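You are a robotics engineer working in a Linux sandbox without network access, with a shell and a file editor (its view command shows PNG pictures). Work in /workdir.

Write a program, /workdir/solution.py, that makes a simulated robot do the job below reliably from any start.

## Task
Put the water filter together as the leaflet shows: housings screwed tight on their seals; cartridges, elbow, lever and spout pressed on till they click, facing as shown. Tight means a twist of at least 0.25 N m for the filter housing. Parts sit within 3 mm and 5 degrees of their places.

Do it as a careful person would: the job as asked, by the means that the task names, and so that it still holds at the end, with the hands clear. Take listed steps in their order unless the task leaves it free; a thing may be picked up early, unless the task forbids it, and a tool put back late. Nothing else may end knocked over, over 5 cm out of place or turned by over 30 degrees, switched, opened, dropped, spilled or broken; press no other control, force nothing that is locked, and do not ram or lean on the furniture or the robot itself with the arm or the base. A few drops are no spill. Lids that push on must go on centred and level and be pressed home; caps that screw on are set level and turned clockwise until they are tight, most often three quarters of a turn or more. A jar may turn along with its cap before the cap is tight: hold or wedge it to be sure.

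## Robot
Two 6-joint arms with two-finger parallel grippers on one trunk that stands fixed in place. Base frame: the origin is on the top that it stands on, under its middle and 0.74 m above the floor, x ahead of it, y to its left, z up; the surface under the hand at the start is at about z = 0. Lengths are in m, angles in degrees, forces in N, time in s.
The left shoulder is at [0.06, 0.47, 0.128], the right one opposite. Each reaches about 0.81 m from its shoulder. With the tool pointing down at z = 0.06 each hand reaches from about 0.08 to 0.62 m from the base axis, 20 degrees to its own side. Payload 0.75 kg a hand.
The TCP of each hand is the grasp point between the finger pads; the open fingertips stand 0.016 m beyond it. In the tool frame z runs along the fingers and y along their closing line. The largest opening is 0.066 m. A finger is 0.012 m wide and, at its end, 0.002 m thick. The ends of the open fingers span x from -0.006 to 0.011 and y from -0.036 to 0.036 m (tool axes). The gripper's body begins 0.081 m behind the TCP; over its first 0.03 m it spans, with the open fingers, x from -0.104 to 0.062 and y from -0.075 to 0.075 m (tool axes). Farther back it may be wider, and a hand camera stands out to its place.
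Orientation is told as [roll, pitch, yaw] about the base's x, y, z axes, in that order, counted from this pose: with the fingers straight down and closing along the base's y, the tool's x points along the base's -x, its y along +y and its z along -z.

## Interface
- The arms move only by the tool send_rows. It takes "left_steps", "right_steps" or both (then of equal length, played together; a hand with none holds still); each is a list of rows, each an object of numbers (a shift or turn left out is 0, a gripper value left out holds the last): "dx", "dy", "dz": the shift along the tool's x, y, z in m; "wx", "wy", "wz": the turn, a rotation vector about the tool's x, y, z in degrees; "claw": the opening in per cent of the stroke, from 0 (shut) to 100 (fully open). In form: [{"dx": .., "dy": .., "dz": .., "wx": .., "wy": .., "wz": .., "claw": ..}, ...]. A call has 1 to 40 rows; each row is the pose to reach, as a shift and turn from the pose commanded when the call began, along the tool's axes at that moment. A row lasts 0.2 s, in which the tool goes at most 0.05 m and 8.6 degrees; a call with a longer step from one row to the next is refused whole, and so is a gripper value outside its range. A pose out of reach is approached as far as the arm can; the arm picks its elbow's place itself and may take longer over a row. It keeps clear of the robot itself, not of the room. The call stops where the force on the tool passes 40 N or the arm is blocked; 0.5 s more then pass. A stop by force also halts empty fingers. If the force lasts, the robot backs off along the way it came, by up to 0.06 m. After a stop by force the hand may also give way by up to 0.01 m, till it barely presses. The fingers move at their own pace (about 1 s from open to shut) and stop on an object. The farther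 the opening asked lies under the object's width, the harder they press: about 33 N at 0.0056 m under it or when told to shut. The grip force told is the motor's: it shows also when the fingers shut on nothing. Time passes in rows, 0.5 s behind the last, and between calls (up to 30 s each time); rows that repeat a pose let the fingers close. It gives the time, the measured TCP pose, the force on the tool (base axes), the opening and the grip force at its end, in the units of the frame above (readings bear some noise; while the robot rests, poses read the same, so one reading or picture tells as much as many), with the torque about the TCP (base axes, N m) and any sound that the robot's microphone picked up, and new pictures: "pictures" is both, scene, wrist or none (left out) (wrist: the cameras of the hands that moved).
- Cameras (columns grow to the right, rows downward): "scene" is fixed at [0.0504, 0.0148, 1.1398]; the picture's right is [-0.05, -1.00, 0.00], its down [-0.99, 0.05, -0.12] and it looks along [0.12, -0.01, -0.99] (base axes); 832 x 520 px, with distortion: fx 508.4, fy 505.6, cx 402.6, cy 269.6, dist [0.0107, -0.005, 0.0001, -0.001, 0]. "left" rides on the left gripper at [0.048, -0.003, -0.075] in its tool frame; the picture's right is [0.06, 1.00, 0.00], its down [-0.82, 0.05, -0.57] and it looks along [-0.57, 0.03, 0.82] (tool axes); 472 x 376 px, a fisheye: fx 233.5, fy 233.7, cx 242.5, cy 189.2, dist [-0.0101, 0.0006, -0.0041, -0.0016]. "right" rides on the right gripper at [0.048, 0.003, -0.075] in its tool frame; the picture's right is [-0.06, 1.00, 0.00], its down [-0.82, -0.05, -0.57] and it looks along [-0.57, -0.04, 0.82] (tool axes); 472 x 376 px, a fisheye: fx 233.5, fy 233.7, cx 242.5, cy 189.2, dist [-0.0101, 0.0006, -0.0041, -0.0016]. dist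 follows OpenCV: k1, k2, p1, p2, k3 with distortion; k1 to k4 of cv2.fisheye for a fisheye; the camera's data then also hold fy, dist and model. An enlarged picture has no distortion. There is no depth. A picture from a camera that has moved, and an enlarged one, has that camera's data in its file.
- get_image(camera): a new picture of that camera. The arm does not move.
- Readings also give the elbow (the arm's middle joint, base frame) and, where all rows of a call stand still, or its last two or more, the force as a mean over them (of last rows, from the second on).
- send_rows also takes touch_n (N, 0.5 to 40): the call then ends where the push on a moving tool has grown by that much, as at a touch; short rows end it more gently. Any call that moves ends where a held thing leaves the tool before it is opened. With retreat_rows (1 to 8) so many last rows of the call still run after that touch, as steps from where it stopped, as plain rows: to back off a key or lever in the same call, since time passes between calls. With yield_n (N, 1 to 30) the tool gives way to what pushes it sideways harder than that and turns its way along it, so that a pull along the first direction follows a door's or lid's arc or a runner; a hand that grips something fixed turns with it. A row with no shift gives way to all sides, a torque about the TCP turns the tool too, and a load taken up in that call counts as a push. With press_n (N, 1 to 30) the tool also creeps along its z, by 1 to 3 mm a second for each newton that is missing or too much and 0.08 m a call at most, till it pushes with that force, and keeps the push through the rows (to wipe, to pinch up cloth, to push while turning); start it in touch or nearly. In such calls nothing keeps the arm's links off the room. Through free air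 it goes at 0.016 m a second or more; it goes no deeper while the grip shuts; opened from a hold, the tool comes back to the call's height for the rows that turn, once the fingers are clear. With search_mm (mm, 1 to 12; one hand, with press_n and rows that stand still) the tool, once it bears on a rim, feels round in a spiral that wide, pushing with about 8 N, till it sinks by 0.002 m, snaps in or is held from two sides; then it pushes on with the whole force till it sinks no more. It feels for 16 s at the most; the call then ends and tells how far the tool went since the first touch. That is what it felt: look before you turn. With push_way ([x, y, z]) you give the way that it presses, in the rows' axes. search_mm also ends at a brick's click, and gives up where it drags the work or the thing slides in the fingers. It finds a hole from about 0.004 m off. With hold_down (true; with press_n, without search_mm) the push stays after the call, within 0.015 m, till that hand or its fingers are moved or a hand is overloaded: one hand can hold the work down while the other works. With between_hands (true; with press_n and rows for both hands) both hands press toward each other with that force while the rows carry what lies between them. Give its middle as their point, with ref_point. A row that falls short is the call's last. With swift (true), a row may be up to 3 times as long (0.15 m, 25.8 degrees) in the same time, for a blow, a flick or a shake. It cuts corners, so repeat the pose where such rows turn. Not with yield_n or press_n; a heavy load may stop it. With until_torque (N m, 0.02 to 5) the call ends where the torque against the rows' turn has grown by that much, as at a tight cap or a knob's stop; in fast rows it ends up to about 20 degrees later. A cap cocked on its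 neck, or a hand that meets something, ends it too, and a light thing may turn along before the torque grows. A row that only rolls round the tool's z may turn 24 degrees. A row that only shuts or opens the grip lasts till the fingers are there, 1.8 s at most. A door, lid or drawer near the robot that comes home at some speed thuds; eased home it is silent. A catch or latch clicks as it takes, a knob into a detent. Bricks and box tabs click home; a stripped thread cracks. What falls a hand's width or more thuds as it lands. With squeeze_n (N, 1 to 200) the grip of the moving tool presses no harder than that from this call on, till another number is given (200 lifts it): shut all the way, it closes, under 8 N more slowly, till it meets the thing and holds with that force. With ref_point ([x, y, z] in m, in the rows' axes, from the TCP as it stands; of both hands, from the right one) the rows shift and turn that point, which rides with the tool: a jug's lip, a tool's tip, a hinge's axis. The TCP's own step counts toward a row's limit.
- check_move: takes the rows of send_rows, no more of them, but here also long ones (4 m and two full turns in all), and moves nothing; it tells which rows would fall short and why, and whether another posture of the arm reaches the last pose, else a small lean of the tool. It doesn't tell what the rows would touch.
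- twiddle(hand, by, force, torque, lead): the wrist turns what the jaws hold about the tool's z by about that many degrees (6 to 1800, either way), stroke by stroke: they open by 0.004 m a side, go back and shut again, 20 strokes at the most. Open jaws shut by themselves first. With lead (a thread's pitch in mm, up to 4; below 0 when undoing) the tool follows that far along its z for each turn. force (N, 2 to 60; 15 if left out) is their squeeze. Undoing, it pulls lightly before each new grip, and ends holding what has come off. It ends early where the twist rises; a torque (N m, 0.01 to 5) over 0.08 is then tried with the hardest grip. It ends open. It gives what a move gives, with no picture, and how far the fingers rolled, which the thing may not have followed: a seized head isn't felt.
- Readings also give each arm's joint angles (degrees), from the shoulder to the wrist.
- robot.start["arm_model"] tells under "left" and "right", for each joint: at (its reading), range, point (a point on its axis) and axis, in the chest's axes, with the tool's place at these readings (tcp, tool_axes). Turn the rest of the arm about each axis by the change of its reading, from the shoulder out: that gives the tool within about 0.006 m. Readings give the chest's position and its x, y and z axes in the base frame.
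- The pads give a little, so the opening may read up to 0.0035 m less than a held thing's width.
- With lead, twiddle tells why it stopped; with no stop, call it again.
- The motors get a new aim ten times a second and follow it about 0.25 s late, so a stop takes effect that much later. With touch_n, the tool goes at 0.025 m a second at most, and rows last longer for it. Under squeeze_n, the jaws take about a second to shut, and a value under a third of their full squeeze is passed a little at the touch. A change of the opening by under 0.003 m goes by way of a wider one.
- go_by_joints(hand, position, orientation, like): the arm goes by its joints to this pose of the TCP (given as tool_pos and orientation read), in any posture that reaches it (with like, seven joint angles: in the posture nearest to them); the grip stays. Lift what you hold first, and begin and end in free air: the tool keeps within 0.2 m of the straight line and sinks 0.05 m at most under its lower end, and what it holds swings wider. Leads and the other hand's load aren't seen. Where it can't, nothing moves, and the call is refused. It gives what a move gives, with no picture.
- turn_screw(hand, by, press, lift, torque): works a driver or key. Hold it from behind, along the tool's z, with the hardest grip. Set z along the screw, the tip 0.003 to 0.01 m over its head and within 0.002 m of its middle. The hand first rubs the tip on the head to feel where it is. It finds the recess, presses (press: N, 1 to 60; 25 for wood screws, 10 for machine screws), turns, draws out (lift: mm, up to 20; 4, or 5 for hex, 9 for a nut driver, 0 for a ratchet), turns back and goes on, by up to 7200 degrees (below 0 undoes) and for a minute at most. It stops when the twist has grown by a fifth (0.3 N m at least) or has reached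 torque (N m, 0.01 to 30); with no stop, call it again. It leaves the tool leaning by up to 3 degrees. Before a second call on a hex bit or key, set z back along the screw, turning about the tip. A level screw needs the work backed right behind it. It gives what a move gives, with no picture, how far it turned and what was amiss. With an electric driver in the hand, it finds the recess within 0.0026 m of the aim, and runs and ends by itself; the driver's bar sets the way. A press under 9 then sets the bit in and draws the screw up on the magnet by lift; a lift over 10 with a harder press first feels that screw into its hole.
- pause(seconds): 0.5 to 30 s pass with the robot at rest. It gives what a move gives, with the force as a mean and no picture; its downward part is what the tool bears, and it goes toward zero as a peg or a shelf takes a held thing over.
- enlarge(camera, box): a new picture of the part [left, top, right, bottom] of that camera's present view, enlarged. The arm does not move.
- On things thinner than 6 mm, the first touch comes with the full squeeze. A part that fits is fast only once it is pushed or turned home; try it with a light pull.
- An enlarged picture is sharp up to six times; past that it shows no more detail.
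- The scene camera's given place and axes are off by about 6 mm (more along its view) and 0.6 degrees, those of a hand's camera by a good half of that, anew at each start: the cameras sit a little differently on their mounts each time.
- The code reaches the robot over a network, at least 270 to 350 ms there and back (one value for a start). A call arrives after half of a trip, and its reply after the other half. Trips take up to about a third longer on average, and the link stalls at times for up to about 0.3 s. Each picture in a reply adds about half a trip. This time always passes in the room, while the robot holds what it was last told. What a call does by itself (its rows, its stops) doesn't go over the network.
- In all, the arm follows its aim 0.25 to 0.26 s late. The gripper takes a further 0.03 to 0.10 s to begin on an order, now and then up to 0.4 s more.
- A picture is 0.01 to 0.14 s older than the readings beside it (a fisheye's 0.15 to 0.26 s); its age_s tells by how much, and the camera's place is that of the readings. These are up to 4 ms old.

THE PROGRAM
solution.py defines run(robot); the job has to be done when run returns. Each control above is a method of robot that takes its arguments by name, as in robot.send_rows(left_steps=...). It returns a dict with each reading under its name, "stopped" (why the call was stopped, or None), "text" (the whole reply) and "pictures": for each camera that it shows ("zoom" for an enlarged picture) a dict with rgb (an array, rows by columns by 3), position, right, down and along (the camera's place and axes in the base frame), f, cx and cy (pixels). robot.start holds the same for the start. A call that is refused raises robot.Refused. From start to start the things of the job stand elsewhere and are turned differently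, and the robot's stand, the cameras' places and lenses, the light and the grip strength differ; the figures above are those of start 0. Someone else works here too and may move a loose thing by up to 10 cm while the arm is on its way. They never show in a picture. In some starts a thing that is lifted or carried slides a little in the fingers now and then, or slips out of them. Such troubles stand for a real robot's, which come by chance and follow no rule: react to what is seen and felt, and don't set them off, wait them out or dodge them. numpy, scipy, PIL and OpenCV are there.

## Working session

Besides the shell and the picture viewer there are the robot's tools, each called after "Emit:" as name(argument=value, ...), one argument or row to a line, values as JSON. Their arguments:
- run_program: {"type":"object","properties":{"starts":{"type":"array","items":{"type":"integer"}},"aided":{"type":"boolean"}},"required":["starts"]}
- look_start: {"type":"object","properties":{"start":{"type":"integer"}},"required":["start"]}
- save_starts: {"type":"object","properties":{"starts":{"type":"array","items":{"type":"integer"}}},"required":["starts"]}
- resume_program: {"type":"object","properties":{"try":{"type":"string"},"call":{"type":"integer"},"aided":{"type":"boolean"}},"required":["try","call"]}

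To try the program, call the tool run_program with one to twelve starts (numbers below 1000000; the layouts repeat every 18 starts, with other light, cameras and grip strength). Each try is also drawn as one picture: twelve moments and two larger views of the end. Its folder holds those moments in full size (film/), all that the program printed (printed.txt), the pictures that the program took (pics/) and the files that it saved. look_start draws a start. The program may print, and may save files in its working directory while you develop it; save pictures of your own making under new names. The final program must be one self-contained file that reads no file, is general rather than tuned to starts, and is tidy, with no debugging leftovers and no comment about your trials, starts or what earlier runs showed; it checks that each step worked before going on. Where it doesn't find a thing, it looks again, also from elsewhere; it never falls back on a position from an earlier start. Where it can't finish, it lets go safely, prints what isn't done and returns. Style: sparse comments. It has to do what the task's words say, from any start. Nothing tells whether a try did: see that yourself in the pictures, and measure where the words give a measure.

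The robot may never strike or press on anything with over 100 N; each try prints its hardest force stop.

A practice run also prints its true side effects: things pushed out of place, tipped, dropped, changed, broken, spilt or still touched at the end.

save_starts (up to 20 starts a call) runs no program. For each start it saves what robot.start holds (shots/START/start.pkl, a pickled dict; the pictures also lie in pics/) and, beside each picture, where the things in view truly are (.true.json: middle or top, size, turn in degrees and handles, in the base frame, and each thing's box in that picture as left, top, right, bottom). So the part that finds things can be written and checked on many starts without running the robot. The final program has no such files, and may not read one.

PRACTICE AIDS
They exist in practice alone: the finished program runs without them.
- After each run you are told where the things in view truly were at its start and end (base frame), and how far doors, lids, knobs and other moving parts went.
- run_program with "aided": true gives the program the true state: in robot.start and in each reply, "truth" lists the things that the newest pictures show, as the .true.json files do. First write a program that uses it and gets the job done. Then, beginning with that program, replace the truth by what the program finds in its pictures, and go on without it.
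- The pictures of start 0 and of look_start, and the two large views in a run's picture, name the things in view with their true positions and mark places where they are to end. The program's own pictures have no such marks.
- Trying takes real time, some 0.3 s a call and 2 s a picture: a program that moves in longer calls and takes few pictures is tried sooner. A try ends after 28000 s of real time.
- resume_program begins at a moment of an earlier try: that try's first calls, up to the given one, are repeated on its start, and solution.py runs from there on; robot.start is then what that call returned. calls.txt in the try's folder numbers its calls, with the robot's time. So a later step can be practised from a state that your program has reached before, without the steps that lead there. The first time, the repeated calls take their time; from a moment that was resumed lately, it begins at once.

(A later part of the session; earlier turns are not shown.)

```bash
cd /workdir && cat src/fit.py src/calib.py
```

```text
# ---- Fitting models to pictures

def tones(rgb):
    """Log brightness and two log colour ratios of balanced colours."""
    l = np.log(rgb + 10.0)
    return (l[..., 0] + l[..., 1] + l[..., 2]) / 3, l[..., 0] - l[..., 1], l[..., 2] - l[..., 1]


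def looks(colour, rgb):
    """How well balanced colours fit a material, 0 to 1."""
    y, a, b = tones(rgb)
    if colour == 'blue':
        return ramp(b - a, 0.25, 0.65)
    if colour == 'red':
        return ramp(a + 0.5 * b, 0.35, 0.7) * ramp(a, 0.3, 0.6)
    if colour == 'wood':
        return ramp(a - b, 0.28, 0.42) * ramp(a + 0.5 * b, 0.4, 0.25) * ramp(b, -0.08, -0.18)
    if colour == 'brass':
        return ramp(b, -0.3, -0.6)
    plain = ramp(np.abs(a - b), 0.42, 0.24)
    if colour == 'white':
        return plain * ramp(y, 4.1, 4.7)
    if colour == 'black':
        return plain * ramp(y, 4.45, 4.1)
    if colour == 'grey':
        return plain * ramp(y, 3.7, 4.2)
    return np.ones_like(y)


def balance(rgb, before=None):
    """Gains that bring the table's wood to a standard colour."""
    pixels = rgb[::3, ::3].reshape(-1, 3).astype(float)
    y, a, b = tones(pixels)
    wood = pixels[(a - b > 0.5) & (a + 0.5 * b < 0.3) & (b < -0.2) & (b > -0.7) & (y > 3.9)]
    if len(wood) < 0.04 * len(pixels):
        return np.array([0.95, 1.03, 1.13]) if before is None else before
    return np.array([128, 97, 70]) / np.median(wood, 0)


def contour(view, model, T, others=(), spacing=3.0):
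    """The visible outline of a model: points, their pixels and normals, and the colours on both sides."""
    eye = view.T[:3, 3]
    e, found = apply(inv(T), eye), []
    for n, s in enumerate(model.solids):
        if s.colour:
            p, along, out = s.outline(e, max(0.0008, spacing * max(np.linalg.norm(s.middle - e), s.radius) / view.f))
            found.append(np.c_[apply(T, p), along @ T[:3, :3].T, out @ T[:3, :3].T, np.full(len(p), n)])
    found = np.vstack(found)
    found = found[view.shows(view.project(found[:, :3])) & ((found[:, :3] - eye) @ view.T[:3, 2] > 0.01)]
    p, along, out, own, n = found[:, :3], found[:, 3:6], found[:, 6:9], found[:, 9], len(found)
    far, uv = np.linalg.norm(p - eye, axis=1), view.project(p)
    side = out * np.maximum(0.0003, 1.2 * far / view.f)[:, None]
    depth, colour, first = cast([(model, T), *others], eye, unit(np.vstack([p - side, p + side]) - eye))
    keep = (first[:n] == own) & (colour[:n] != colour[n:]) & (depth[n:] > far - 0.002)
    normal = unit(view.project(p + along * 1e-4) - uv)[:, ::-1] * [-1, 1]
    normal *= np.sign(np.sum(normal * (view.project(p + out * 1e-4) - uv), 1))[:, None]
    colour = np.char.replace(colour, ' top', '') if n else colour
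    return p[keep], uv[keep], normal[keep], colour[:n][keep], colour[n:][keep]


def edges(view, uv, normal, inner, outer, reach):
    """The four likeliest places of each outline point along its normal, with their merits."""
    s = np.arange(-reach - 3, reach + 4)
    at = (uv[:, None] + normal[:, None] * s[:, None]).astype(np.float32)
    side = (normal[:, None, ::-1] * [0.8, -0.8]).astype(np.float32)
    line = sum(cv2.remap(view.image, at + d, None, cv2.INTER_LINEAR, borderMode=cv2.BORDER_REPLICATE) for d in (side, -side)) / 2
    within, beyond = (line[:, :-4] + line[:, 1:-3]) / 2, (line[:, 3:-1] + line[:, 4:]) / 2
    dy, da, db = (q - p for p, q in zip(tones(within), tones(beyond)))
    merit = np.sqrt(dy ** 2 + 2 * da ** 2 + 2 * db ** 2)
    merit = merit ** 2 / (merit ** 2 + 0.2 ** 2)
    for c in set(inner):
        i = inner == c
        like, alone = looks(c, line[i]), (outer[i] != c)[:, None]
        merit[i] *= 0.03 + np.maximum(like[:, :-4], like[:, 1:-3])
        if c in ('blue', 'red', 'black'):
            merit[i] *= 1 - 0.9 * like[:, 4:] * alone
        elif c == 'white':
            merit[i] *= 1 - 0.8 * like[:, 4:] * ramp(dy[i], -0.2, 0)
    i = (outer == 'white') & (inner != 'white')
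    merit[i] *= 0.1 + looks('white', line[i, 4:])
    slope = np.linalg.norm(line[:, 3:-1] - line[:, 1:-3], axis=2)
    a, b, c = slope[:, :-2], slope[:, 1:-1], slope[:, 2:]
    merit = merit[:, 1:-1] * ((b >= a) & (b > c)) * view.shows(at[:, 3:-3])
    place = s[3:-3] + 0.5 * (a - c) / np.minimum(a - 2 * b + c, -1e-6)
    best = np.argsort(-merit, 1)[:, :4]
    return np.take_along_axis(place * (merit > 0), best, 1), np.take_along_axis(merit, best, 1)


def settle(J, crease, place, merit, prior, pull, reach):
    """Robust solution of the linearised edge fit, narrowing from reach to a pixel."""
    x, blur = np.zeros(6), np.hypot(0.45, np.where(crease, 0.0012, 0.00025) * np.linalg.norm(J[:, :3], axis=1))
    for width in np.geomspace(reach / 2, max(0.6, reach / 8), 9):
        miss = place - (J @ x)[:, None]
        w = merit * np.exp(-0.5 * (miss / np.maximum(width, 1.3 * blur)[:, None]) ** 2)
        w *= (min(1.0, 40 / len(J)) / np.maximum(blur, width / 3) ** 2 / (w.sum(1) + 0.12))[:, None]
        H = (J * w.sum(1)[:, None]).T @ J
        x = np.linalg.solve(H + prior, J.T @ (w * place).sum(1) + pull)
    miss = (place - (J @ x)[:, None]) / (2.2 * blur[:, None])
    return x, H, np.minimum(1, 1.5 * merit * np.exp(-0.5 * miss ** 2)).max(1)[~crease]


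class Fit:
    """A model's pose refined on the edges in some views; doubt is the covariance of the expected pose."""

    def __init__(self, views, model, expected, doubt, others=(), start=None, widest=40):
        T, prior, info, reach = expected if start is None else start, np.linalg.inv(doubt), 0, None
        for passes in range(6):
            about, found = apply(T, model.middle), []
            for view in views:
                p, uv, normal, inner, outer = contour(view, model, T, [*others, *view.blockers])
                if len(p) > 3:
                    G = np.stack([np.sum((view.project(p + d) - uv) * normal, 1) for d in np.eye(3) * 1e-5], 1) * 1e5
                    found.append((np.c_[G, np.cross(p - about, G)], view, uv, normal, inner, outer))
            if not found:
                self.score, self.count = 0.0, 0
                break
            J = np.vstack([row[0] for row in found])
            reach = (reach + 1) // 2 if reach else int(np.clip(2.5 * np.sqrt(np.sum(J @ doubt * J, 1).max()), 6, widest))
            rows = [(row[4] == row[5], *edges(*row[1:], max(reach, 4))) for row in found]
            x, info, support = settle(J, *map(np.concatenate, zip(*rows)), prior, prior @ gap(expected, T, about), max(reach, 4))
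            T, self.score, self.count = nudged(T, x, about), support.mean() if len(support) else 0.0, len(support)
            if reach <= 5 and passes:
                break
        self.T, self.doubt = T, np.linalg.inv(prior + info)
        self.miss = gap(T, expected, apply(expected, model.middle))
        self.surprise = self.miss @ prior @ self.miss


# ---- Calibration

class Reading:
    """What the motors of one arm tell."""

    def __init__(self, side, reply):
        self.side, self.width = side, reply[side + '_gripper_width']
        R = Rotation.from_euler('xyz', reply[side + '_orientation'], degrees=True).as_matrix()
        self.T = pose(R @ DOWN, reply[side + '_tool_pos'])
        q = np.radians(np.delete(reply[side + '_joint angles'], 2)) * ([-1, 1, 1, -1, 1, -1] if side == 'left' else 1)
        J, miss = jacobian(side, q, self.T[:3, 3]), gap(self.T, tool_at(side, q), self.T[:3, 3])
        weight = np.linalg.inv(spread(0.00005, 0.03))
        self.q = q + np.linalg.solve(J.T @ weight @ J + np.eye(6) / 0.002 ** 2, J.T @ weight @ miss)


class Calibration:
    """A Kalman filter over the joints' zeros, the cameras' mounts and the place of the filter's base."""

    JOINTS = {'left': slice(0, 6), 'right': slice(6, 12)}
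    MOUNTS = {'left': slice(12, 18), 'right': slice(18, 24), None: slice(24, 30)}
    BASE = slice(30, 33)

    def __init__(self):
        joints, mount = np.radians([1, 0.8, 0.8, 3, 2, 3]), np.r_[[0.003] * 3, np.radians([0.35] * 3)]
        scene = np.r_[0.006, 0.006, 0.01, np.radians([0.6] * 3)]
        self.x, self.P = np.zeros(33), np.diag(np.r_[joints, joints, mount, mount, scene, 1, 1, 1] ** 2)

    def zeros(self, side):
        return self.x[self.JOINTS[side]]

    def tool(self, reading, x=None):
        return tool_at(reading.side, reading.q + (self.x if x is None else x)[self.JOINTS[reading.side]])

    def camera(self, view, x=None):
        x = self.x if x is None else x
        mounted = view.told if view.side is None else inv(view.reading.T) @ view.told
        mounted = nudged(mounted, x[self.MOUNTS[view.side]], mounted[:3, 3])
        return mounted if view.side is None else self.tool(view.reading, x) @ mounted

    def base(self, x=None):
        px, py, yaw = (self.x if x is None else x)[self.BASE]
        return pose(spin(2, yaw), (px, py, 0))

    def put_base(self, T):
        self.x[self.BASE] = T[0, 3], T[1, 3], np.radians(heading(T[:, 0]))
        self.P[self.BASE], self.P[:, self.BASE] = 0, 0
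        self.loosen_base(0.03, 6)

    def loosen_base(self, shift, turn):
        self.P[self.BASE, self.BASE] += np.diag([shift, shift, np.radians(turn)]) ** 2

    def expect(self, view, where, model, x):
        """How a thing at where(x) should appear in a view: its pose, and that pose's change with x."""
        seen = [view.T @ inv(self.camera(view, y)) @ where(y) for y in x + np.vstack([0 * x, 1e-5 * np.eye(len(x))])]
        about = apply(seen[0], model.middle)
        return seen[0], np.stack([gap(T, seen[0], about) for T in seen[1:]], 1) * 1e5

    def learn(self, views, where, model, scatter, others=(), start=None, least=0.6):
        """Fits a thing that should be at where(x) in views from one place, and learns from a good fit."""
        expected, J = self.expect(views[0], where, model, self.x)
        S = J @ self.P @ J.T + scatter
        fit = Fit(views, model, expected, S, others, start)
        miss, fit.good = fit.miss, fit.score > least and fit.count > 40 and fit.surprise < 40
        if fit.good:
            x = self.x + self.P @ J.T @ np.linalg.solve(S, miss)
            if np.abs(x - self.x).max() > 0.005:
                expected, J = self.expect(views[0], where, model, x)
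                S = J @ self.P @ J.T + scatter
                miss = gap(fit.T, expected, apply(expected, model.middle)) + J @ (x - self.x)
            K = self.P @ J.T @ np.linalg.inv(S)
            self.x, self.P = self.x + K @ miss, self.P - K @ (S - fit.doubt) @ K.T
            fit.in_camera = inv(views[0].T) @ fit.T
            for view in views:
                view.T = self.camera(view)
        return fit
```

```bash
cd /workdir && cat src/arm.py src/grasp.py
```

```text
# ---- Moving an arm

class Trouble(Exception):
    """A step did not go as it should."""


def hand_balls(width):
    """Spheres (x, y, z, radius) that hold the gripper, in the tool's frame."""
    balls = [(x, y, -97, 24) for x in (-11, 11) for y in (-63, -32, 0, 32, 63)] + [(54, 0, -82, 24)]
    balls += [(0, 0, z, 38) for z in (-130, -165, -200)] + [(x, 0, -134, 38) for x in (-50, -82)]
    for s in (-1, 1):
        balls += [(x, s * (500 * width + 16), z, 15) for x in (-11, 4, 20) for z in (-46, -66)]
        for z in (14.5, 11, 6, 0, -8, -18, -29):
            t = (16 - z) / 46
            r = max(1.5, 0.6 + 8.4 * t)
            balls += [(x, s * (500 * width + 0.7 + 10.5 * t), z, r)
                      for x in np.linspace(-2 - 13.7 * t + 0.7 * r, 8.4 + 9.8 * t - 0.7 * r, 3)]
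    return np.array(balls) / 1000


def skin_balls(model, T):
    """Small spheres all over a model."""
    p = np.vstack([s.a + t * (s.b - s.a) for s in model.solids for t in np.linspace(0, 1, 12)])
    p = p[np.unique(np.floor(p / (0.25 * model.radius)), axis=0, return_index=True)[1]]
    return np.c_[apply(T, p), np.full(len(p), 0.002)]


ARM_BALLS = {1: np.array([(0.2 * z, 0, z, 0.05) for z in (0.18, 0.24, 0.3)]),
             2: np.array([(0, 0, z, 0.038) for z in np.arange(0.05, 0.27, 0.045)])}


def clearance(side, q, balls, scene, cap=0.03):
    """The least distance, up to cap, from the arm at each posture to the scene."""
    frames, parts = chain(side, q.reshape(-1, 6)), {**ARM_BALLS, 5: balls}
    centres = np.concatenate([b[:, :3] @ np.swapaxes(frames[k][:, :3, :3], 1, 2) + frames[k][:, None, :3, 3]
                              for k, b in parts.items()], 1)
    radii = np.tile(np.concatenate([b[:, 3] for b in parts.values()]), len(centres))
    free = distances(centres.reshape(-1, 3), scene, radii + cap) - radii
    return free.reshape(centres.shape[:2]).min(1).reshape(q.shape[:-1])


def between(a, b):
    return np.linspace(a, b, int(np.abs((b - a) * [1, 1, 1, 0.4, 0.5, 0.3]).sum() / 0.035) + 2)


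def route(side, start, goal, balls, scene):
    """Joint angles along a short way with room to spare, found on a lazily checked roadmap."""
    rng, ends = np.random.default_rng(0), tool_at(side, np.array([start, goal]))
    least = np.minimum(clearance(side, np.array([start, goal]), balls, scene) - 0.003, 0.006)
    for count in (30, 160):
        mixed = start + rng.uniform(0, 1, (count, 1)) * (goal - start)
        T = pose(p=rng.uniform([-0.15, -0.12, 0], [0.08, 0.12, 0.22], (count, 3))) @ tool_at(side, mixed)
        lifts = [posture_near(side, pose(p=h * (Z + inward * unit(SHOULDER[side] - E[:3, 3]))) @ E, q)
                 for q, E in zip((start, goal), ends) for h in (0.04, 0.09, 0.16) for inward in (0, 0.7)]
        tucked = mixed[::3] * [1, 0, 0, 1, 1, 1] + rng.uniform([0, -0.7, 1, 0, 0, 0], [0, 0, 1.6, 0, 0, 0], mixed[::3].shape)
        nodes = np.vstack([lifts, posture_near(side, T, mixed), tucked])
        nodes = nodes[np.isfinite(strain(nodes))]
        nodes = np.vstack([start, goal, nodes[clearance(side, nodes, balls, scene) > 0.015]])
        cost = np.linalg.norm((nodes[:, None] - nodes) * [1, 1, 1, 0.5, 0.6, 0.4], axis=2) + 0.08
        checked = np.zeros(cost.shape, bool)
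        for _ in range(4 * count):
            total, before = dijkstra(cost, indices=1, return_predecessors=True)
            if total[0] > 100:
                break
            order = [0]
            while order[-1] != 1:
                order.append(before[order[-1]])
            legs = list(zip(order, order[1:]))
            if all(checked[leg] for leg in legs):
                return np.vstack([between(nodes[i], nodes[j]) for i, j in legs])
            for i, j in legs:
                if not checked[i, j]:
                    way = between(nodes[i], nodes[j])
                    free = clearance(side, way, balls, scene)
                    need = min(least[0] if 0 in (i, j) else 1, least[1] if 1 in (i, j) else 1, 0.006)
                    beyond = np.isinf(strain(way))
                    blocked = free.min() < need or beyond.any() and not beyond[[0, -1]].any()
                    cost[i, j] = cost[j, i] = cost[i, j] + 0.5 * np.sum(ramp(free, 0.03, 0) ** 2) + 1000 * blocked
                    checked[i, j] = checked[j, i] = True
    raise Trouble('the %s arm has no free way' % side)


STIFFNESS = np.array([165, 230, 300, 59, 130, 17])


class Arm:
    """Moves one arm in true coordinates, allowing for its joints' zeros, sag and friction."""

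    def __init__(self, world, side):
        self.world, self.side = world, side
        self.held, self.grip, self.pinch = None, None, None
        self.aim, self.loaded = self.reading.q, False

    @property
    def reading(self):
        return self.world.readings[self.side]

    @property
    def q(self):
        return self.reading.q + self.world.calibration.zeros(self.side)

    @property
    def T(self):
        return tool_at(self.side, self.q)

    @property
    def rubbing(self):
        """Where each joint stands within its dead band, from -1 to 1."""
        sag, friction = self.sag_and_friction(self.q)
        return np.clip((self.aim - self.reading.q - sag) / friction, -1, 1)

    def balls(self):
        hand = hand_balls(self.reading.width)
        return np.vstack([hand, skin_balls(self.held.model, self.grip)]) if self.held else hand

    def body(self):
        frames = chain(self.side, self.q)
        return [(hand_model(round(self.reading.width, 4)), frames[5]), (FOREARM, frames[2]), (UPPER_ARM, frames[1])]

    def sag_and_friction(self, q):
        reach = np.linalg.norm((chain(self.side, q)[4][..., :3, 3] - SHOULDER[self.side])[..., :2], axis=-1)[..., None]
        return (np.radians([0.02, 0.05, -0.3, 0, 0, 0] + reach * [0, -2.9, 0, 0, 0, 0]),
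                np.radians([0.12, 0.52, 0.3, 0.06, 0.17, 0.2] + reach * [0, 1.1, 0, 0, 0, 0]))

    def send(self, rows, **options):
        reply = self.world.call('send_rows', **{self.side + '_steps': rows}, **options)
        if reply['stopped']:
            self.aim, self.loaded = self.reading.q, False
        return reply

    def follow(self, path, speed=1.0, push=0.0, **options):
        """Moves through joint angles, pressing down with a force that builds up at the first of them."""
        sag, friction = self.sag_and_friction(np.vstack([self.q, path]))
        if not self.loaded:
            slack = friction[0] + np.radians(0.3)
            self.aim = self.reading.q + np.clip(self.aim - self.reading.q, sag[0] - slack, sag[0] + slack)
        rubbing, aims = self.rubbing, [self.aim]
        for q, step, droop, drag in zip(path, np.diff(np.vstack([self.q, path]), axis=0), sag[1:], friction[1:]):
            rubbing = np.where(np.abs(step) > 3e-4, np.sign(step), rubbing)
            give = push and -push * jacobian(self.side, q, tool_at(self.side, q)[:3, 3])[2] / STIFFNESS
            aims.append(q - self.world.calibration.zeros(self.side) + droop + drag * rubbing + give)
        self.loaded = push > 0
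        return self.drive(np.vstack([between(a, b) for a, b in zip(aims, aims[1:])]), speed, **options)

    def drive(self, aims, speed, **options):
        T = tool_at(self.side, aims)
        D = inv(T[:-1]) @ T[1:]
        effort = np.max([np.linalg.norm(D[:, :3, 3], axis=1) / 0.035, np.linalg.norm(rotvec(D[:, :3, :3]), axis=1) / 0.125,
                         np.abs(np.diff(aims, axis=0)).max(1) / 0.16], 0) / speed
        done = np.r_[0, np.cumsum(effort + 1e-9)]
        parts = np.linspace(0, done[-1], int(done[-1] / 36) + 2)
        for begin, end in zip(parts, parts[1:]):
            count = int(end - begin + min(3, 2 + end - begin))
            pace = np.minimum(3, np.minimum(np.arange(count) + 1, count - np.arange(count)))
            at = begin + (end - begin) * np.r_[0, np.cumsum(pace), pace.sum()] / pace.sum()
            q = np.stack([np.interp(at, done, joint) for joint in aims.T], 1)
            T, self.aim = tool_at(self.side, q), q[-1]
            rows = [dict(zip(('dx', 'dy', 'dz', 'wx', 'wy', 'wz'), np.r_[D[:3, 3], np.degrees(rotvec(D[:3, :3]))].tolist()))
                    for D in inv(T[0]) @ T[1:]]
            reply = self.send(rows, **options)
            if reply['stopped']:
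                break
        return reply

    def run(self, path, speed=1.0, push=0.0):
        if np.isnan(path).any():
            raise Trouble('out of the %s arm\'s reach' % self.side)
        reply = self.follow(path, speed, push)
        if reply['stopped']:
            raise Trouble('the %s arm was %s' % (self.side, reply['stopped']))
        return reply

    def slide(self, T, speed=0.5, push=0.0):
        return self.run(straight(self.side, self.q, T)[1:], speed, push)

    def travel(self, q):
        self.run(route(self.side, self.q, q, self.balls(), self.world.obstacles(self)), 0.7 if self.held else 1.0)

    def trim(self, T, about=None, within=0.0009, tries=4):
        """Corrects the last millimetres with the joints that follow best; tells what is left."""
        about = T[:3, 3] if about is None else about
        weight = np.array([1, 1, 0.5, 0.04, 0.04, 0.04])
        for left in range(tries, -1, -1):
            miss = weight * gap(self.T, T, about)
            if np.linalg.norm(miss) < within or not left:
                return np.linalg.norm(miss)
            J = weight[:, None] * jacobian(self.side, self.q, about)
            step = -np.linalg.solve(J.T @ J + 1e-5 * np.eye(6), J.T @ miss)
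            stiff = np.where(step * self.rubbing < 0, [0.02, 0.25, 0.06, 0.01, 0.015, 0.005], 0.005)
            step = -np.linalg.solve(J.T @ J + np.diag(stiff ** 2), J.T @ miss)
            sag, friction = self.sag_and_friction(self.q)
            step += friction * (np.sign(step) - self.rubbing) * ramp(np.abs(step), 0.2 * friction, 0.6 * friction)
            if self.drive(np.array([self.aim, self.aim + 0.85 * step]), 0.5)['stopped']:
                raise Trouble('the %s arm met something' % self.side)

    def claw(self, width, **options):
        return self.send([{'claw': float(np.clip(100 * width / STROKE, 0, 100))}], **options)


# ---- Grasps

class Grasps:
    """Tool poses in a part's frame. Those in one row differ only by a turn that the part's shape hides.

    A set is: the pinched point, how far ahead of the TCP it lies, the width there (all in mm),
    the hand's azimuths and leans about that point, and a cost."""

    def __init__(self, kind, *sets):
        self.kind, rows = kind, []
        for point, depth, width, azimuths, leans, cost in sets:
            for lean in leans:
                G = pose(rz(np.array(azimuths)) @ ry(-lean) @ DOWN, np.array(point) / 1000) @ pose(p=(-0.0025, 0, -depth / 1000))
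                rows += [(g, np.array(point) / 1000, width / 1000, cost) for g in ([G] if kind in ROUND else G[:, None])]
        self.G, self.point, self.width, self.cost = (np.array(column) for column in zip(*rows))
        self.opening = np.minimum(self.width + 0.022, STROKE)


def both_ways(*leans):
    return sorted({*leans, *(-lean for lean in leans)})


ROUND = ('seal', 'sediment', 'carbon', 'housing')
AROUND, LEANS = range(0, 360, 15), (-90, -75, -60, -45, -30, -15, 0, 12, 24, 36, 48, 60, 75, 90)
CARTRIDGE = ((0, 0, 82), 4, 38, AROUND, LEANS, 0), ((0, 0, 58), 0, 38, AROUND, both_ways(45, 60, 75, 90), 0.2)
GRASPS = {grasps.kind: grasps for grasps in (
    Grasps('seal', ((0, 0, 1.75), 11.5, 59, AROUND, (-32, -20, 0, 12, 24, 36), 0), ((0, 0, 1.75), 14.6, 59, AROUND, [0], 1),
           ((0, 0, 1.75), 15.6, 59, AROUND, [12], 1.5)),
    Grasps('elbow', ((-9, 0, 32), 12, 34, (90, 270), both_ways(0, 20, 30, 38, 45, 52, 60, 70, 80, 90, 105, 120), 0.1),
           ((-1, 0, 31), 9, 16, (0, 180), both_ways(0, 15, 30, 45), 0)),
    Grasps('lever', ((0, 0, 14), 8, 22, [a for a in AROUND if abs(a % 180 - 90) < 50], LEANS[3:-3], 0)),
    Grasps('sediment', *CARTRIDGE),
    Grasps('carbon', *CARTRIDGE),
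    Grasps('housing', ((0, 0, 138), 10, 39.4, AROUND, LEANS[2:-2], 0),
           ((0, 0, 102), 0, 56, AROUND, both_ways(45, 60, 75, 90), 0.5)),
    Grasps('spout', ((0, 0, 112), 6, 10, AROUND, LEANS, 0.2), ((0, 0, 75), 6, 10, AROUND, both_ways(45, 60, 75, 90), 0)),
)}
STAND_OFF = 0.075


def grasp_costs(side, T, grasps, rise, scene):
    """For a part at T: each grasp's cost, and its postures (at the part, risen, half risen, backed off, half so)."""
    at = T @ grasps.G
    q = postures(side, np.stack([at, raised(at, rise), raised(at, rise / 2), backed(at, STAND_OFF), backed(at, STAND_OFF / 2)], -3))
    swing = np.abs(q - q[..., :1, :]).max((-1, -2))
    cost = strain(q).max(-1) + 2 * ramp(np.abs(q[..., 4]).min(-1), 0.5, 0) ** 2 + ramp(swing, 0.5, 1.2) ** 2
    cost += 0.5 * (angle_between(at[..., :3, 2], -Z) / 60) ** 2 + 0.15 * (at[..., 2, 0] < -0.1)
    cost = np.where((swing < 1.2) & (at[..., 2, 2] < 0.05) & (np.abs(at[..., 2, 1]) < 0.33), cost, np.inf)
    cost, q = cost.min(0), np.where((cost[1] < cost[0])[..., None, None], q[1], q[0])
    for opening in set(grasps.opening):
        balls, part = hand_balls(opening), [(MODELS[grasps.kind], T)]
        tips = balls[:, 3] < 0.004
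        for stops, spheres, things, wanted in (([0], balls[~tips], scene, 0.015), ([0], balls[tips], scene, 0.002),
                                               ([1, 2, 3, 4], balls, scene, 0.015), ([0, 4], balls, part, 0.002)):
            left = np.isfinite(cost) & (grasps.opening == opening)[:, None]
            if left.any():
                free = clearance(side, q[left][:, stops], spheres, things, wanted).min(1)
                cost[left] += np.where(free > 0, 1.5 * ramp(free, wanted, 0) ** 2, np.inf)
    return cost, q
```

```bash
cd /workdir && cat src/world.py src/plan.py
```

```text
# ---- The world as the robot knows it

PARKED = {'left': np.radians([-12, -42, 100, 0, 75, 0]), 'right': np.radians([12, -42, 100, 0, 75, 0])}
HAND_CAMERA = np.array([0.048, 0, -0.075])


class Thing:
    """Something on the table. A part on the filter's base has a seat: its pose in the base's frame."""

    def __init__(self, kind, T):
        self.kind, self.model, self.T, self.seat = kind, MODELS[kind], T, None
        self.doubt, self.spoilt = spread(0.003, 3), {side: np.zeros(len(GRASPS[kind].G) if kind in GRASPS else 0) for side in SHOULDER}

    @property
    def middle(self):
        return apply(self.T, self.model.middle)

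    @property
    def corners(self):
        return apply(self.T, self.model.corners)

    def refine(self, views, others, scatter, start=None, least=0.6):
        """Fits the thing in views from one place, whose own error is scatter, and takes over a good fit."""
        S = self.doubt + scatter
        fit = Fit(views, self.model, self.T, S, others, start)
        fit.good = fit.score > least and fit.count > 20 and fit.surprise < 30
        if fit.good:
            K = self.doubt @ np.linalg.inv(S)
            self.T, self.doubt = nudged(self.T, K @ fit.miss, self.middle), self.doubt - K @ (S - fit.doubt) @ K.T
        return fit


class World:
    def __init__(self, robot):
        self.robot, self.calibration = robot, Calibration()
        self.readings = {side: Reading(side, robot.start) for side in SHOULDER}
        self.arms = {side: Arm(self, side) for side in SHOULDER}
        self.things, self.gains, self.sounds, self.rng = [], {}, [], np.random.default_rng(0)
        self.enclose(0.7, 0.58)

    def enclose(self, back, left):
        self.room = Model(block([-600, -1200, -300], [1200, 1200, 0]), block([1000 * back, -1200, 0], [1300, 1200, 1200]),
                          block([-600, 1000 * left, 0], [1200, 1300, 1200]))

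    def call(self, name, **arguments):
        reply = getattr(self.robot, name)(**arguments)
        for side in SHOULDER:
            if side + '_tool_pos' in reply:
                self.readings[side] = Reading(side, reply)
        self.sounds += re.findall('snap|click|pop|crack|thud', str(reply.get('heard', '')))
        return reply

    def other(self, arm):
        return next(other for other in self.arms.values() if other is not arm)

    def all(self, kind):
        return [thing for thing in self.things if thing.kind == kind]

    def scenery(self, *without):
        base = self.calibration.base()
        for thing in self.things:
            if thing.kind == 'base' or thing.seat is not None:
                thing.T = base if thing.seat is None else base @ thing.seat
        for arm in self.arms.values():
            if arm.held:
                arm.held.T = arm.T @ arm.grip
        return [(thing.model, thing.T) for thing in self.things if thing not in without]

    def fixed(self, *without):
        return [(self.room, pose()), (ROBOT_STAND, pose()), *self.scenery(*without)]

    def obstacles(self, arm, *without):
        return self.fixed(arm.held, *without) + self.other(arm).body()

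    def park(self, arm):
        if np.abs(arm.q - PARKED[arm.side]).max() > 0.15:
            arm.travel(PARKED[arm.side])

    def view(self, picture, side, scale=1.0):
        view = View(picture, self.gains[side], side, self.readings.get(side), scale)
        view.T = self.calibration.camera(view)
        for arm in self.arms.values():
            view.blockers += arm.body()[:1] if arm.side == side else arm.body()
        return view

    def look(self, side):
        picture, = self.call('get_image', camera=side or 'scene')['pictures'].values()
        self.gains[side] = balance(picture['rgb'], self.gains.get(side))
        return self.view(picture, side)

    def zoom(self, view, points, margin=12):
        """An enlarged picture of some points, no finer than the models are."""
        uv, size = view.project(points), np.array(view.rgb.shape[1::-1])
        lo, hi = np.clip(uv.min(0) - margin, 0, size - 40), np.clip(uv.max(0) + margin, 40, size)
        short = np.maximum(0, size / 6 - (hi - lo)) / 2
        box = np.r_[np.maximum(lo - short, 0), np.minimum(hi + short, size)].astype(int).tolist()
        picture = self.call('enlarge', camera=view.side or 'scene', box=box)['pictures']['zoom']
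        pixel = np.linalg.norm(np.mean(points, 0) - view.T[:3, 3]) / picture['f']
        return self.view(picture, view.side, min(1.0, pixel / 0.0002))

    def vantage(self, arm, points, distance, lean, without=(), dislike=None):
        """Takes a hand's camera to where it sees most of the points, with room around the arm."""
        count, uniform = 2000, self.rng.uniform
        R = rz(uniform(0, 360, count)) @ ry(uniform(*lean, count)) @ DOWN @ rz(uniform(0, 360, count)) @ ry(15)
        eyes = np.mean(points, 0) - uniform(*distance, (count, 1)) * (R @ ry(-15) @ Z)
        q = postures(arm.side, pose(R, eyes - R @ HAND_CAMERA))[0]
        cost = strain(q) + 9 * (q[:, 4] < 0.25) + 0.25 * np.linalg.norm((q - arm.q) * [1, 1, 1, 0.7, 0.7, 0.5], axis=1)
        cost += dislike(q, eyes) if dislike else 0
        order = np.argsort(np.nan_to_num(cost, nan=np.inf))[:150]
        order = order[cost[order] < 9]
        if len(order):
            order = order[clearance(arm.side, q[order], arm.balls(), self.obstacles(arm), 0.04) > 0.035][:60]
        if not len(order):
            raise Trouble('the %s hand has no place to look from' % arm.side)
        scene = self.scenery(*without) + self.other(arm).body() + [(ROBOT_STAND, pose())]
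        hidden = [np.mean(cast(scene, eye, unit(points - eye))[0] < np.linalg.norm(points - eye, axis=1) - 0.004)
                  for eye in eyes[order]]
        arm.travel(q[order[np.argmin(cost[order] + 4 * np.array(hidden))]])

    def sight_base(self, views, **options):
        base, = self.all('base')
        return self.calibration.learn(views, self.calibration.base, base.model, spread(0.0005, 0.2), self.scenery(base), **options)

    def sight_fingers(self, view):
        blockers, view.blockers = view.blockers, []
        fit = self.calibration.learn([view], lambda x: self.calibration.tool(view.reading, x),
                                     hand_model(round(view.reading.width, 4)), spread(0.0007, 0.2))
        view.blockers = blockers
        return fit

    def calibrate(self, arm):
        """Learns an arm's errors from steep, near looks at the base from different sides."""
        been = []

        def dislike(q, eyes):
            folded = np.linalg.norm(chain(arm.side, q)[4][:, :2, 3] - SHOULDER[arm.side][:2], axis=1) < 0.2
            return 9 * folded + sum(2 * ramp(np.linalg.norm(q - old, axis=1), 2, 0) for old in been)

        for _ in range(8):
            self.vantage(arm, apply(self.calibration.base(), BASE_MARKS), (0.22, 0.33), (0, 40), dislike=dislike)
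            view = self.look(arm.side)
            fit = self.sight_base([view])
            if fit.good:
                been.append(arm.q)
                fingers = len(been) in (1, 3) and self.sight_fingers(view)
                note('cal', arm.side, round(fit.score, 2), fit.count, fingers and fingers.good, dg(self.calibration.zeros(arm.side)))  #dev
            if len(been) == 4:
                return
        raise Trouble('the %s hand\'s camera does not find the base' % arm.side)


# ---- Planning

class Stop:
    """A pose where a part may be taken or left, with the cost and the postures of each grasp there."""

    def __init__(self, world, thing, T, rise=0.04, penalty=0.0):
        self.T, self.rise, self.penalty, self.cost, self.q = T, rise, penalty, {}, {}
        for side in SHOULDER:
            self.cost[side], self.q[side] = grasp_costs(side, T, GRASPS[thing.kind], rise, world.fixed(thing))


class Move:
    """The best way for one hand to take a part from one stop to another."""

    def __init__(self, thing, start, end):
        self.thing, self.end, self.cost, grasps = thing, end, np.inf, GRASPS[thing.kind]
        for side in SHOULDER:
            q0, q1 = start.q[side][:, :, None], end.q[side][:, None]
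            cost = start.cost[side][:, :, None] + end.cost[side][:, None] + (grasps.cost + thing.spoilt[side])[:, None, None]
            cost = np.where(np.isfinite(cost), cost + 0.1 * np.linalg.norm((q0 - q1)[..., 0, :], axis=-1), np.inf)
            k, i, j = np.unravel_index(np.argmin(cost), cost.shape)
            if cost[k, i, j] + end.penalty < self.cost:
                self.cost, self.side, self.k = cost[k, i, j] + end.penalty, side, k
                self.pick, self.place = start.q[side][k, i], end.q[side][k, j]


def free_spots(world, thing, count):
    """Poses in which a part can rest on the open table."""
    scene, found = [(ROBOT_STAND, pose()), *world.scenery(thing)], []
    for _ in range(40 * count):
        rests = RESTS[thing.kind]
        T = pose(rz(world.rng.uniform(0, 360)), world.rng.uniform([0.1, -0.38, 0], [0.52, 0.38, 0])) @ rests[world.rng.integers(len(rests))]
        balls = skin_balls(thing.model, T)[:, :3]
        if distances(balls, scene, np.full(len(balls), 0.03)).min() > 0.022:
            found.append(T)
        if len(found) == count:
            break
    return found


def first_move(world, thing, goals):
    """The first move on the cheapest way to one of the goals, by way of the table if need be."""
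    stops = [Stop(world, thing, thing.T), *goals]
    best = min((Move(thing, stops[0], goal) for goal in goals), key=lambda move: move.cost)
    total = best.cost
    for bearable in (4, 8, np.inf, np.inf):
        if total < bearable:
            break
        stops += [Stop(world, thing, T, penalty=2 + 2 * (T[2, 2] < thing.T[2, 2] - 0.5)) for T in free_spots(world, thing, 30)]
        each = np.array([np.concatenate([stop.cost[side].min(1) + (GRASPS[thing.kind].cost + thing.spoilt[side]) / 2
                                         for side in SHOULDER]) for stop in stops])
        cost = (each[:, None] + each).min(2) + [stop.penalty + 0.3 for stop in stops]
        totals, before = dijkstra(np.where(np.isfinite(cost), cost, 0), indices=0, return_predecessors=True)
        n = 1 + np.argmin(totals[1:1 + len(goals)])
        total = totals[n]
        if np.isfinite(total):
            while before[n]:
                n = before[n]
            best = Move(thing, stops[0], stops[n])
    if np.isinf(total):
        raise Trouble('no grasp leads the %s to its place' % thing.kind)
    return best


class Stroke:
    """The best grasp to turn a seated part with, and how far it goes toward an angle (degrees, about z)."""

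    def __init__(self, world, thing, T, angle):
        grasps, steps = GRASPS[thing.kind], int(abs(angle) / 15 + 0.999)
        self.thing, self.angle, self.cost = thing, 0, np.inf
        turns = np.linspace(0, angle, steps + 1)
        stops = [Stop(world, thing, T @ pose(rz(a)), 0.004) for a in turns[:1 if thing.kind in ROUND else None]]
        for side in SHOULDER:
            if thing.kind in ROUND:
                cost, q = (np.array([np.roll(x[side], round(-a / 15), 1) for a in turns]) for x in (stops[0].cost, stops[0].q))
            else:
                cost, q = np.array([stop.cost[side] for stop in stops]), np.array([stop.q[side] for stop in stops])
            cost[1:][~(np.abs(np.diff(q[..., 0, :], axis=0)).max(-1) < 0.6)] = np.inf
            cost = np.maximum.accumulate(cost) + (grasps.cost + thing.spoilt[side])[:, None]
            cost += (1.5 * np.abs(angle) / np.maximum(np.abs(turns), 1e-3) ** 1 + 0 * turns)[:, None, None] if steps else 0
            n, k, i = np.unravel_index(np.argmin(cost), cost.shape)
            if cost[n, k, i] < self.cost:
                self.cost, self.side, self.k, self.angle, self.pick = cost[n, k, i], side, k, turns[n], q[0, k, i]
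        if np.isinf(self.cost) or angle and not self.angle:
            raise Trouble('no hand can turn the %s' % thing.kind)
```

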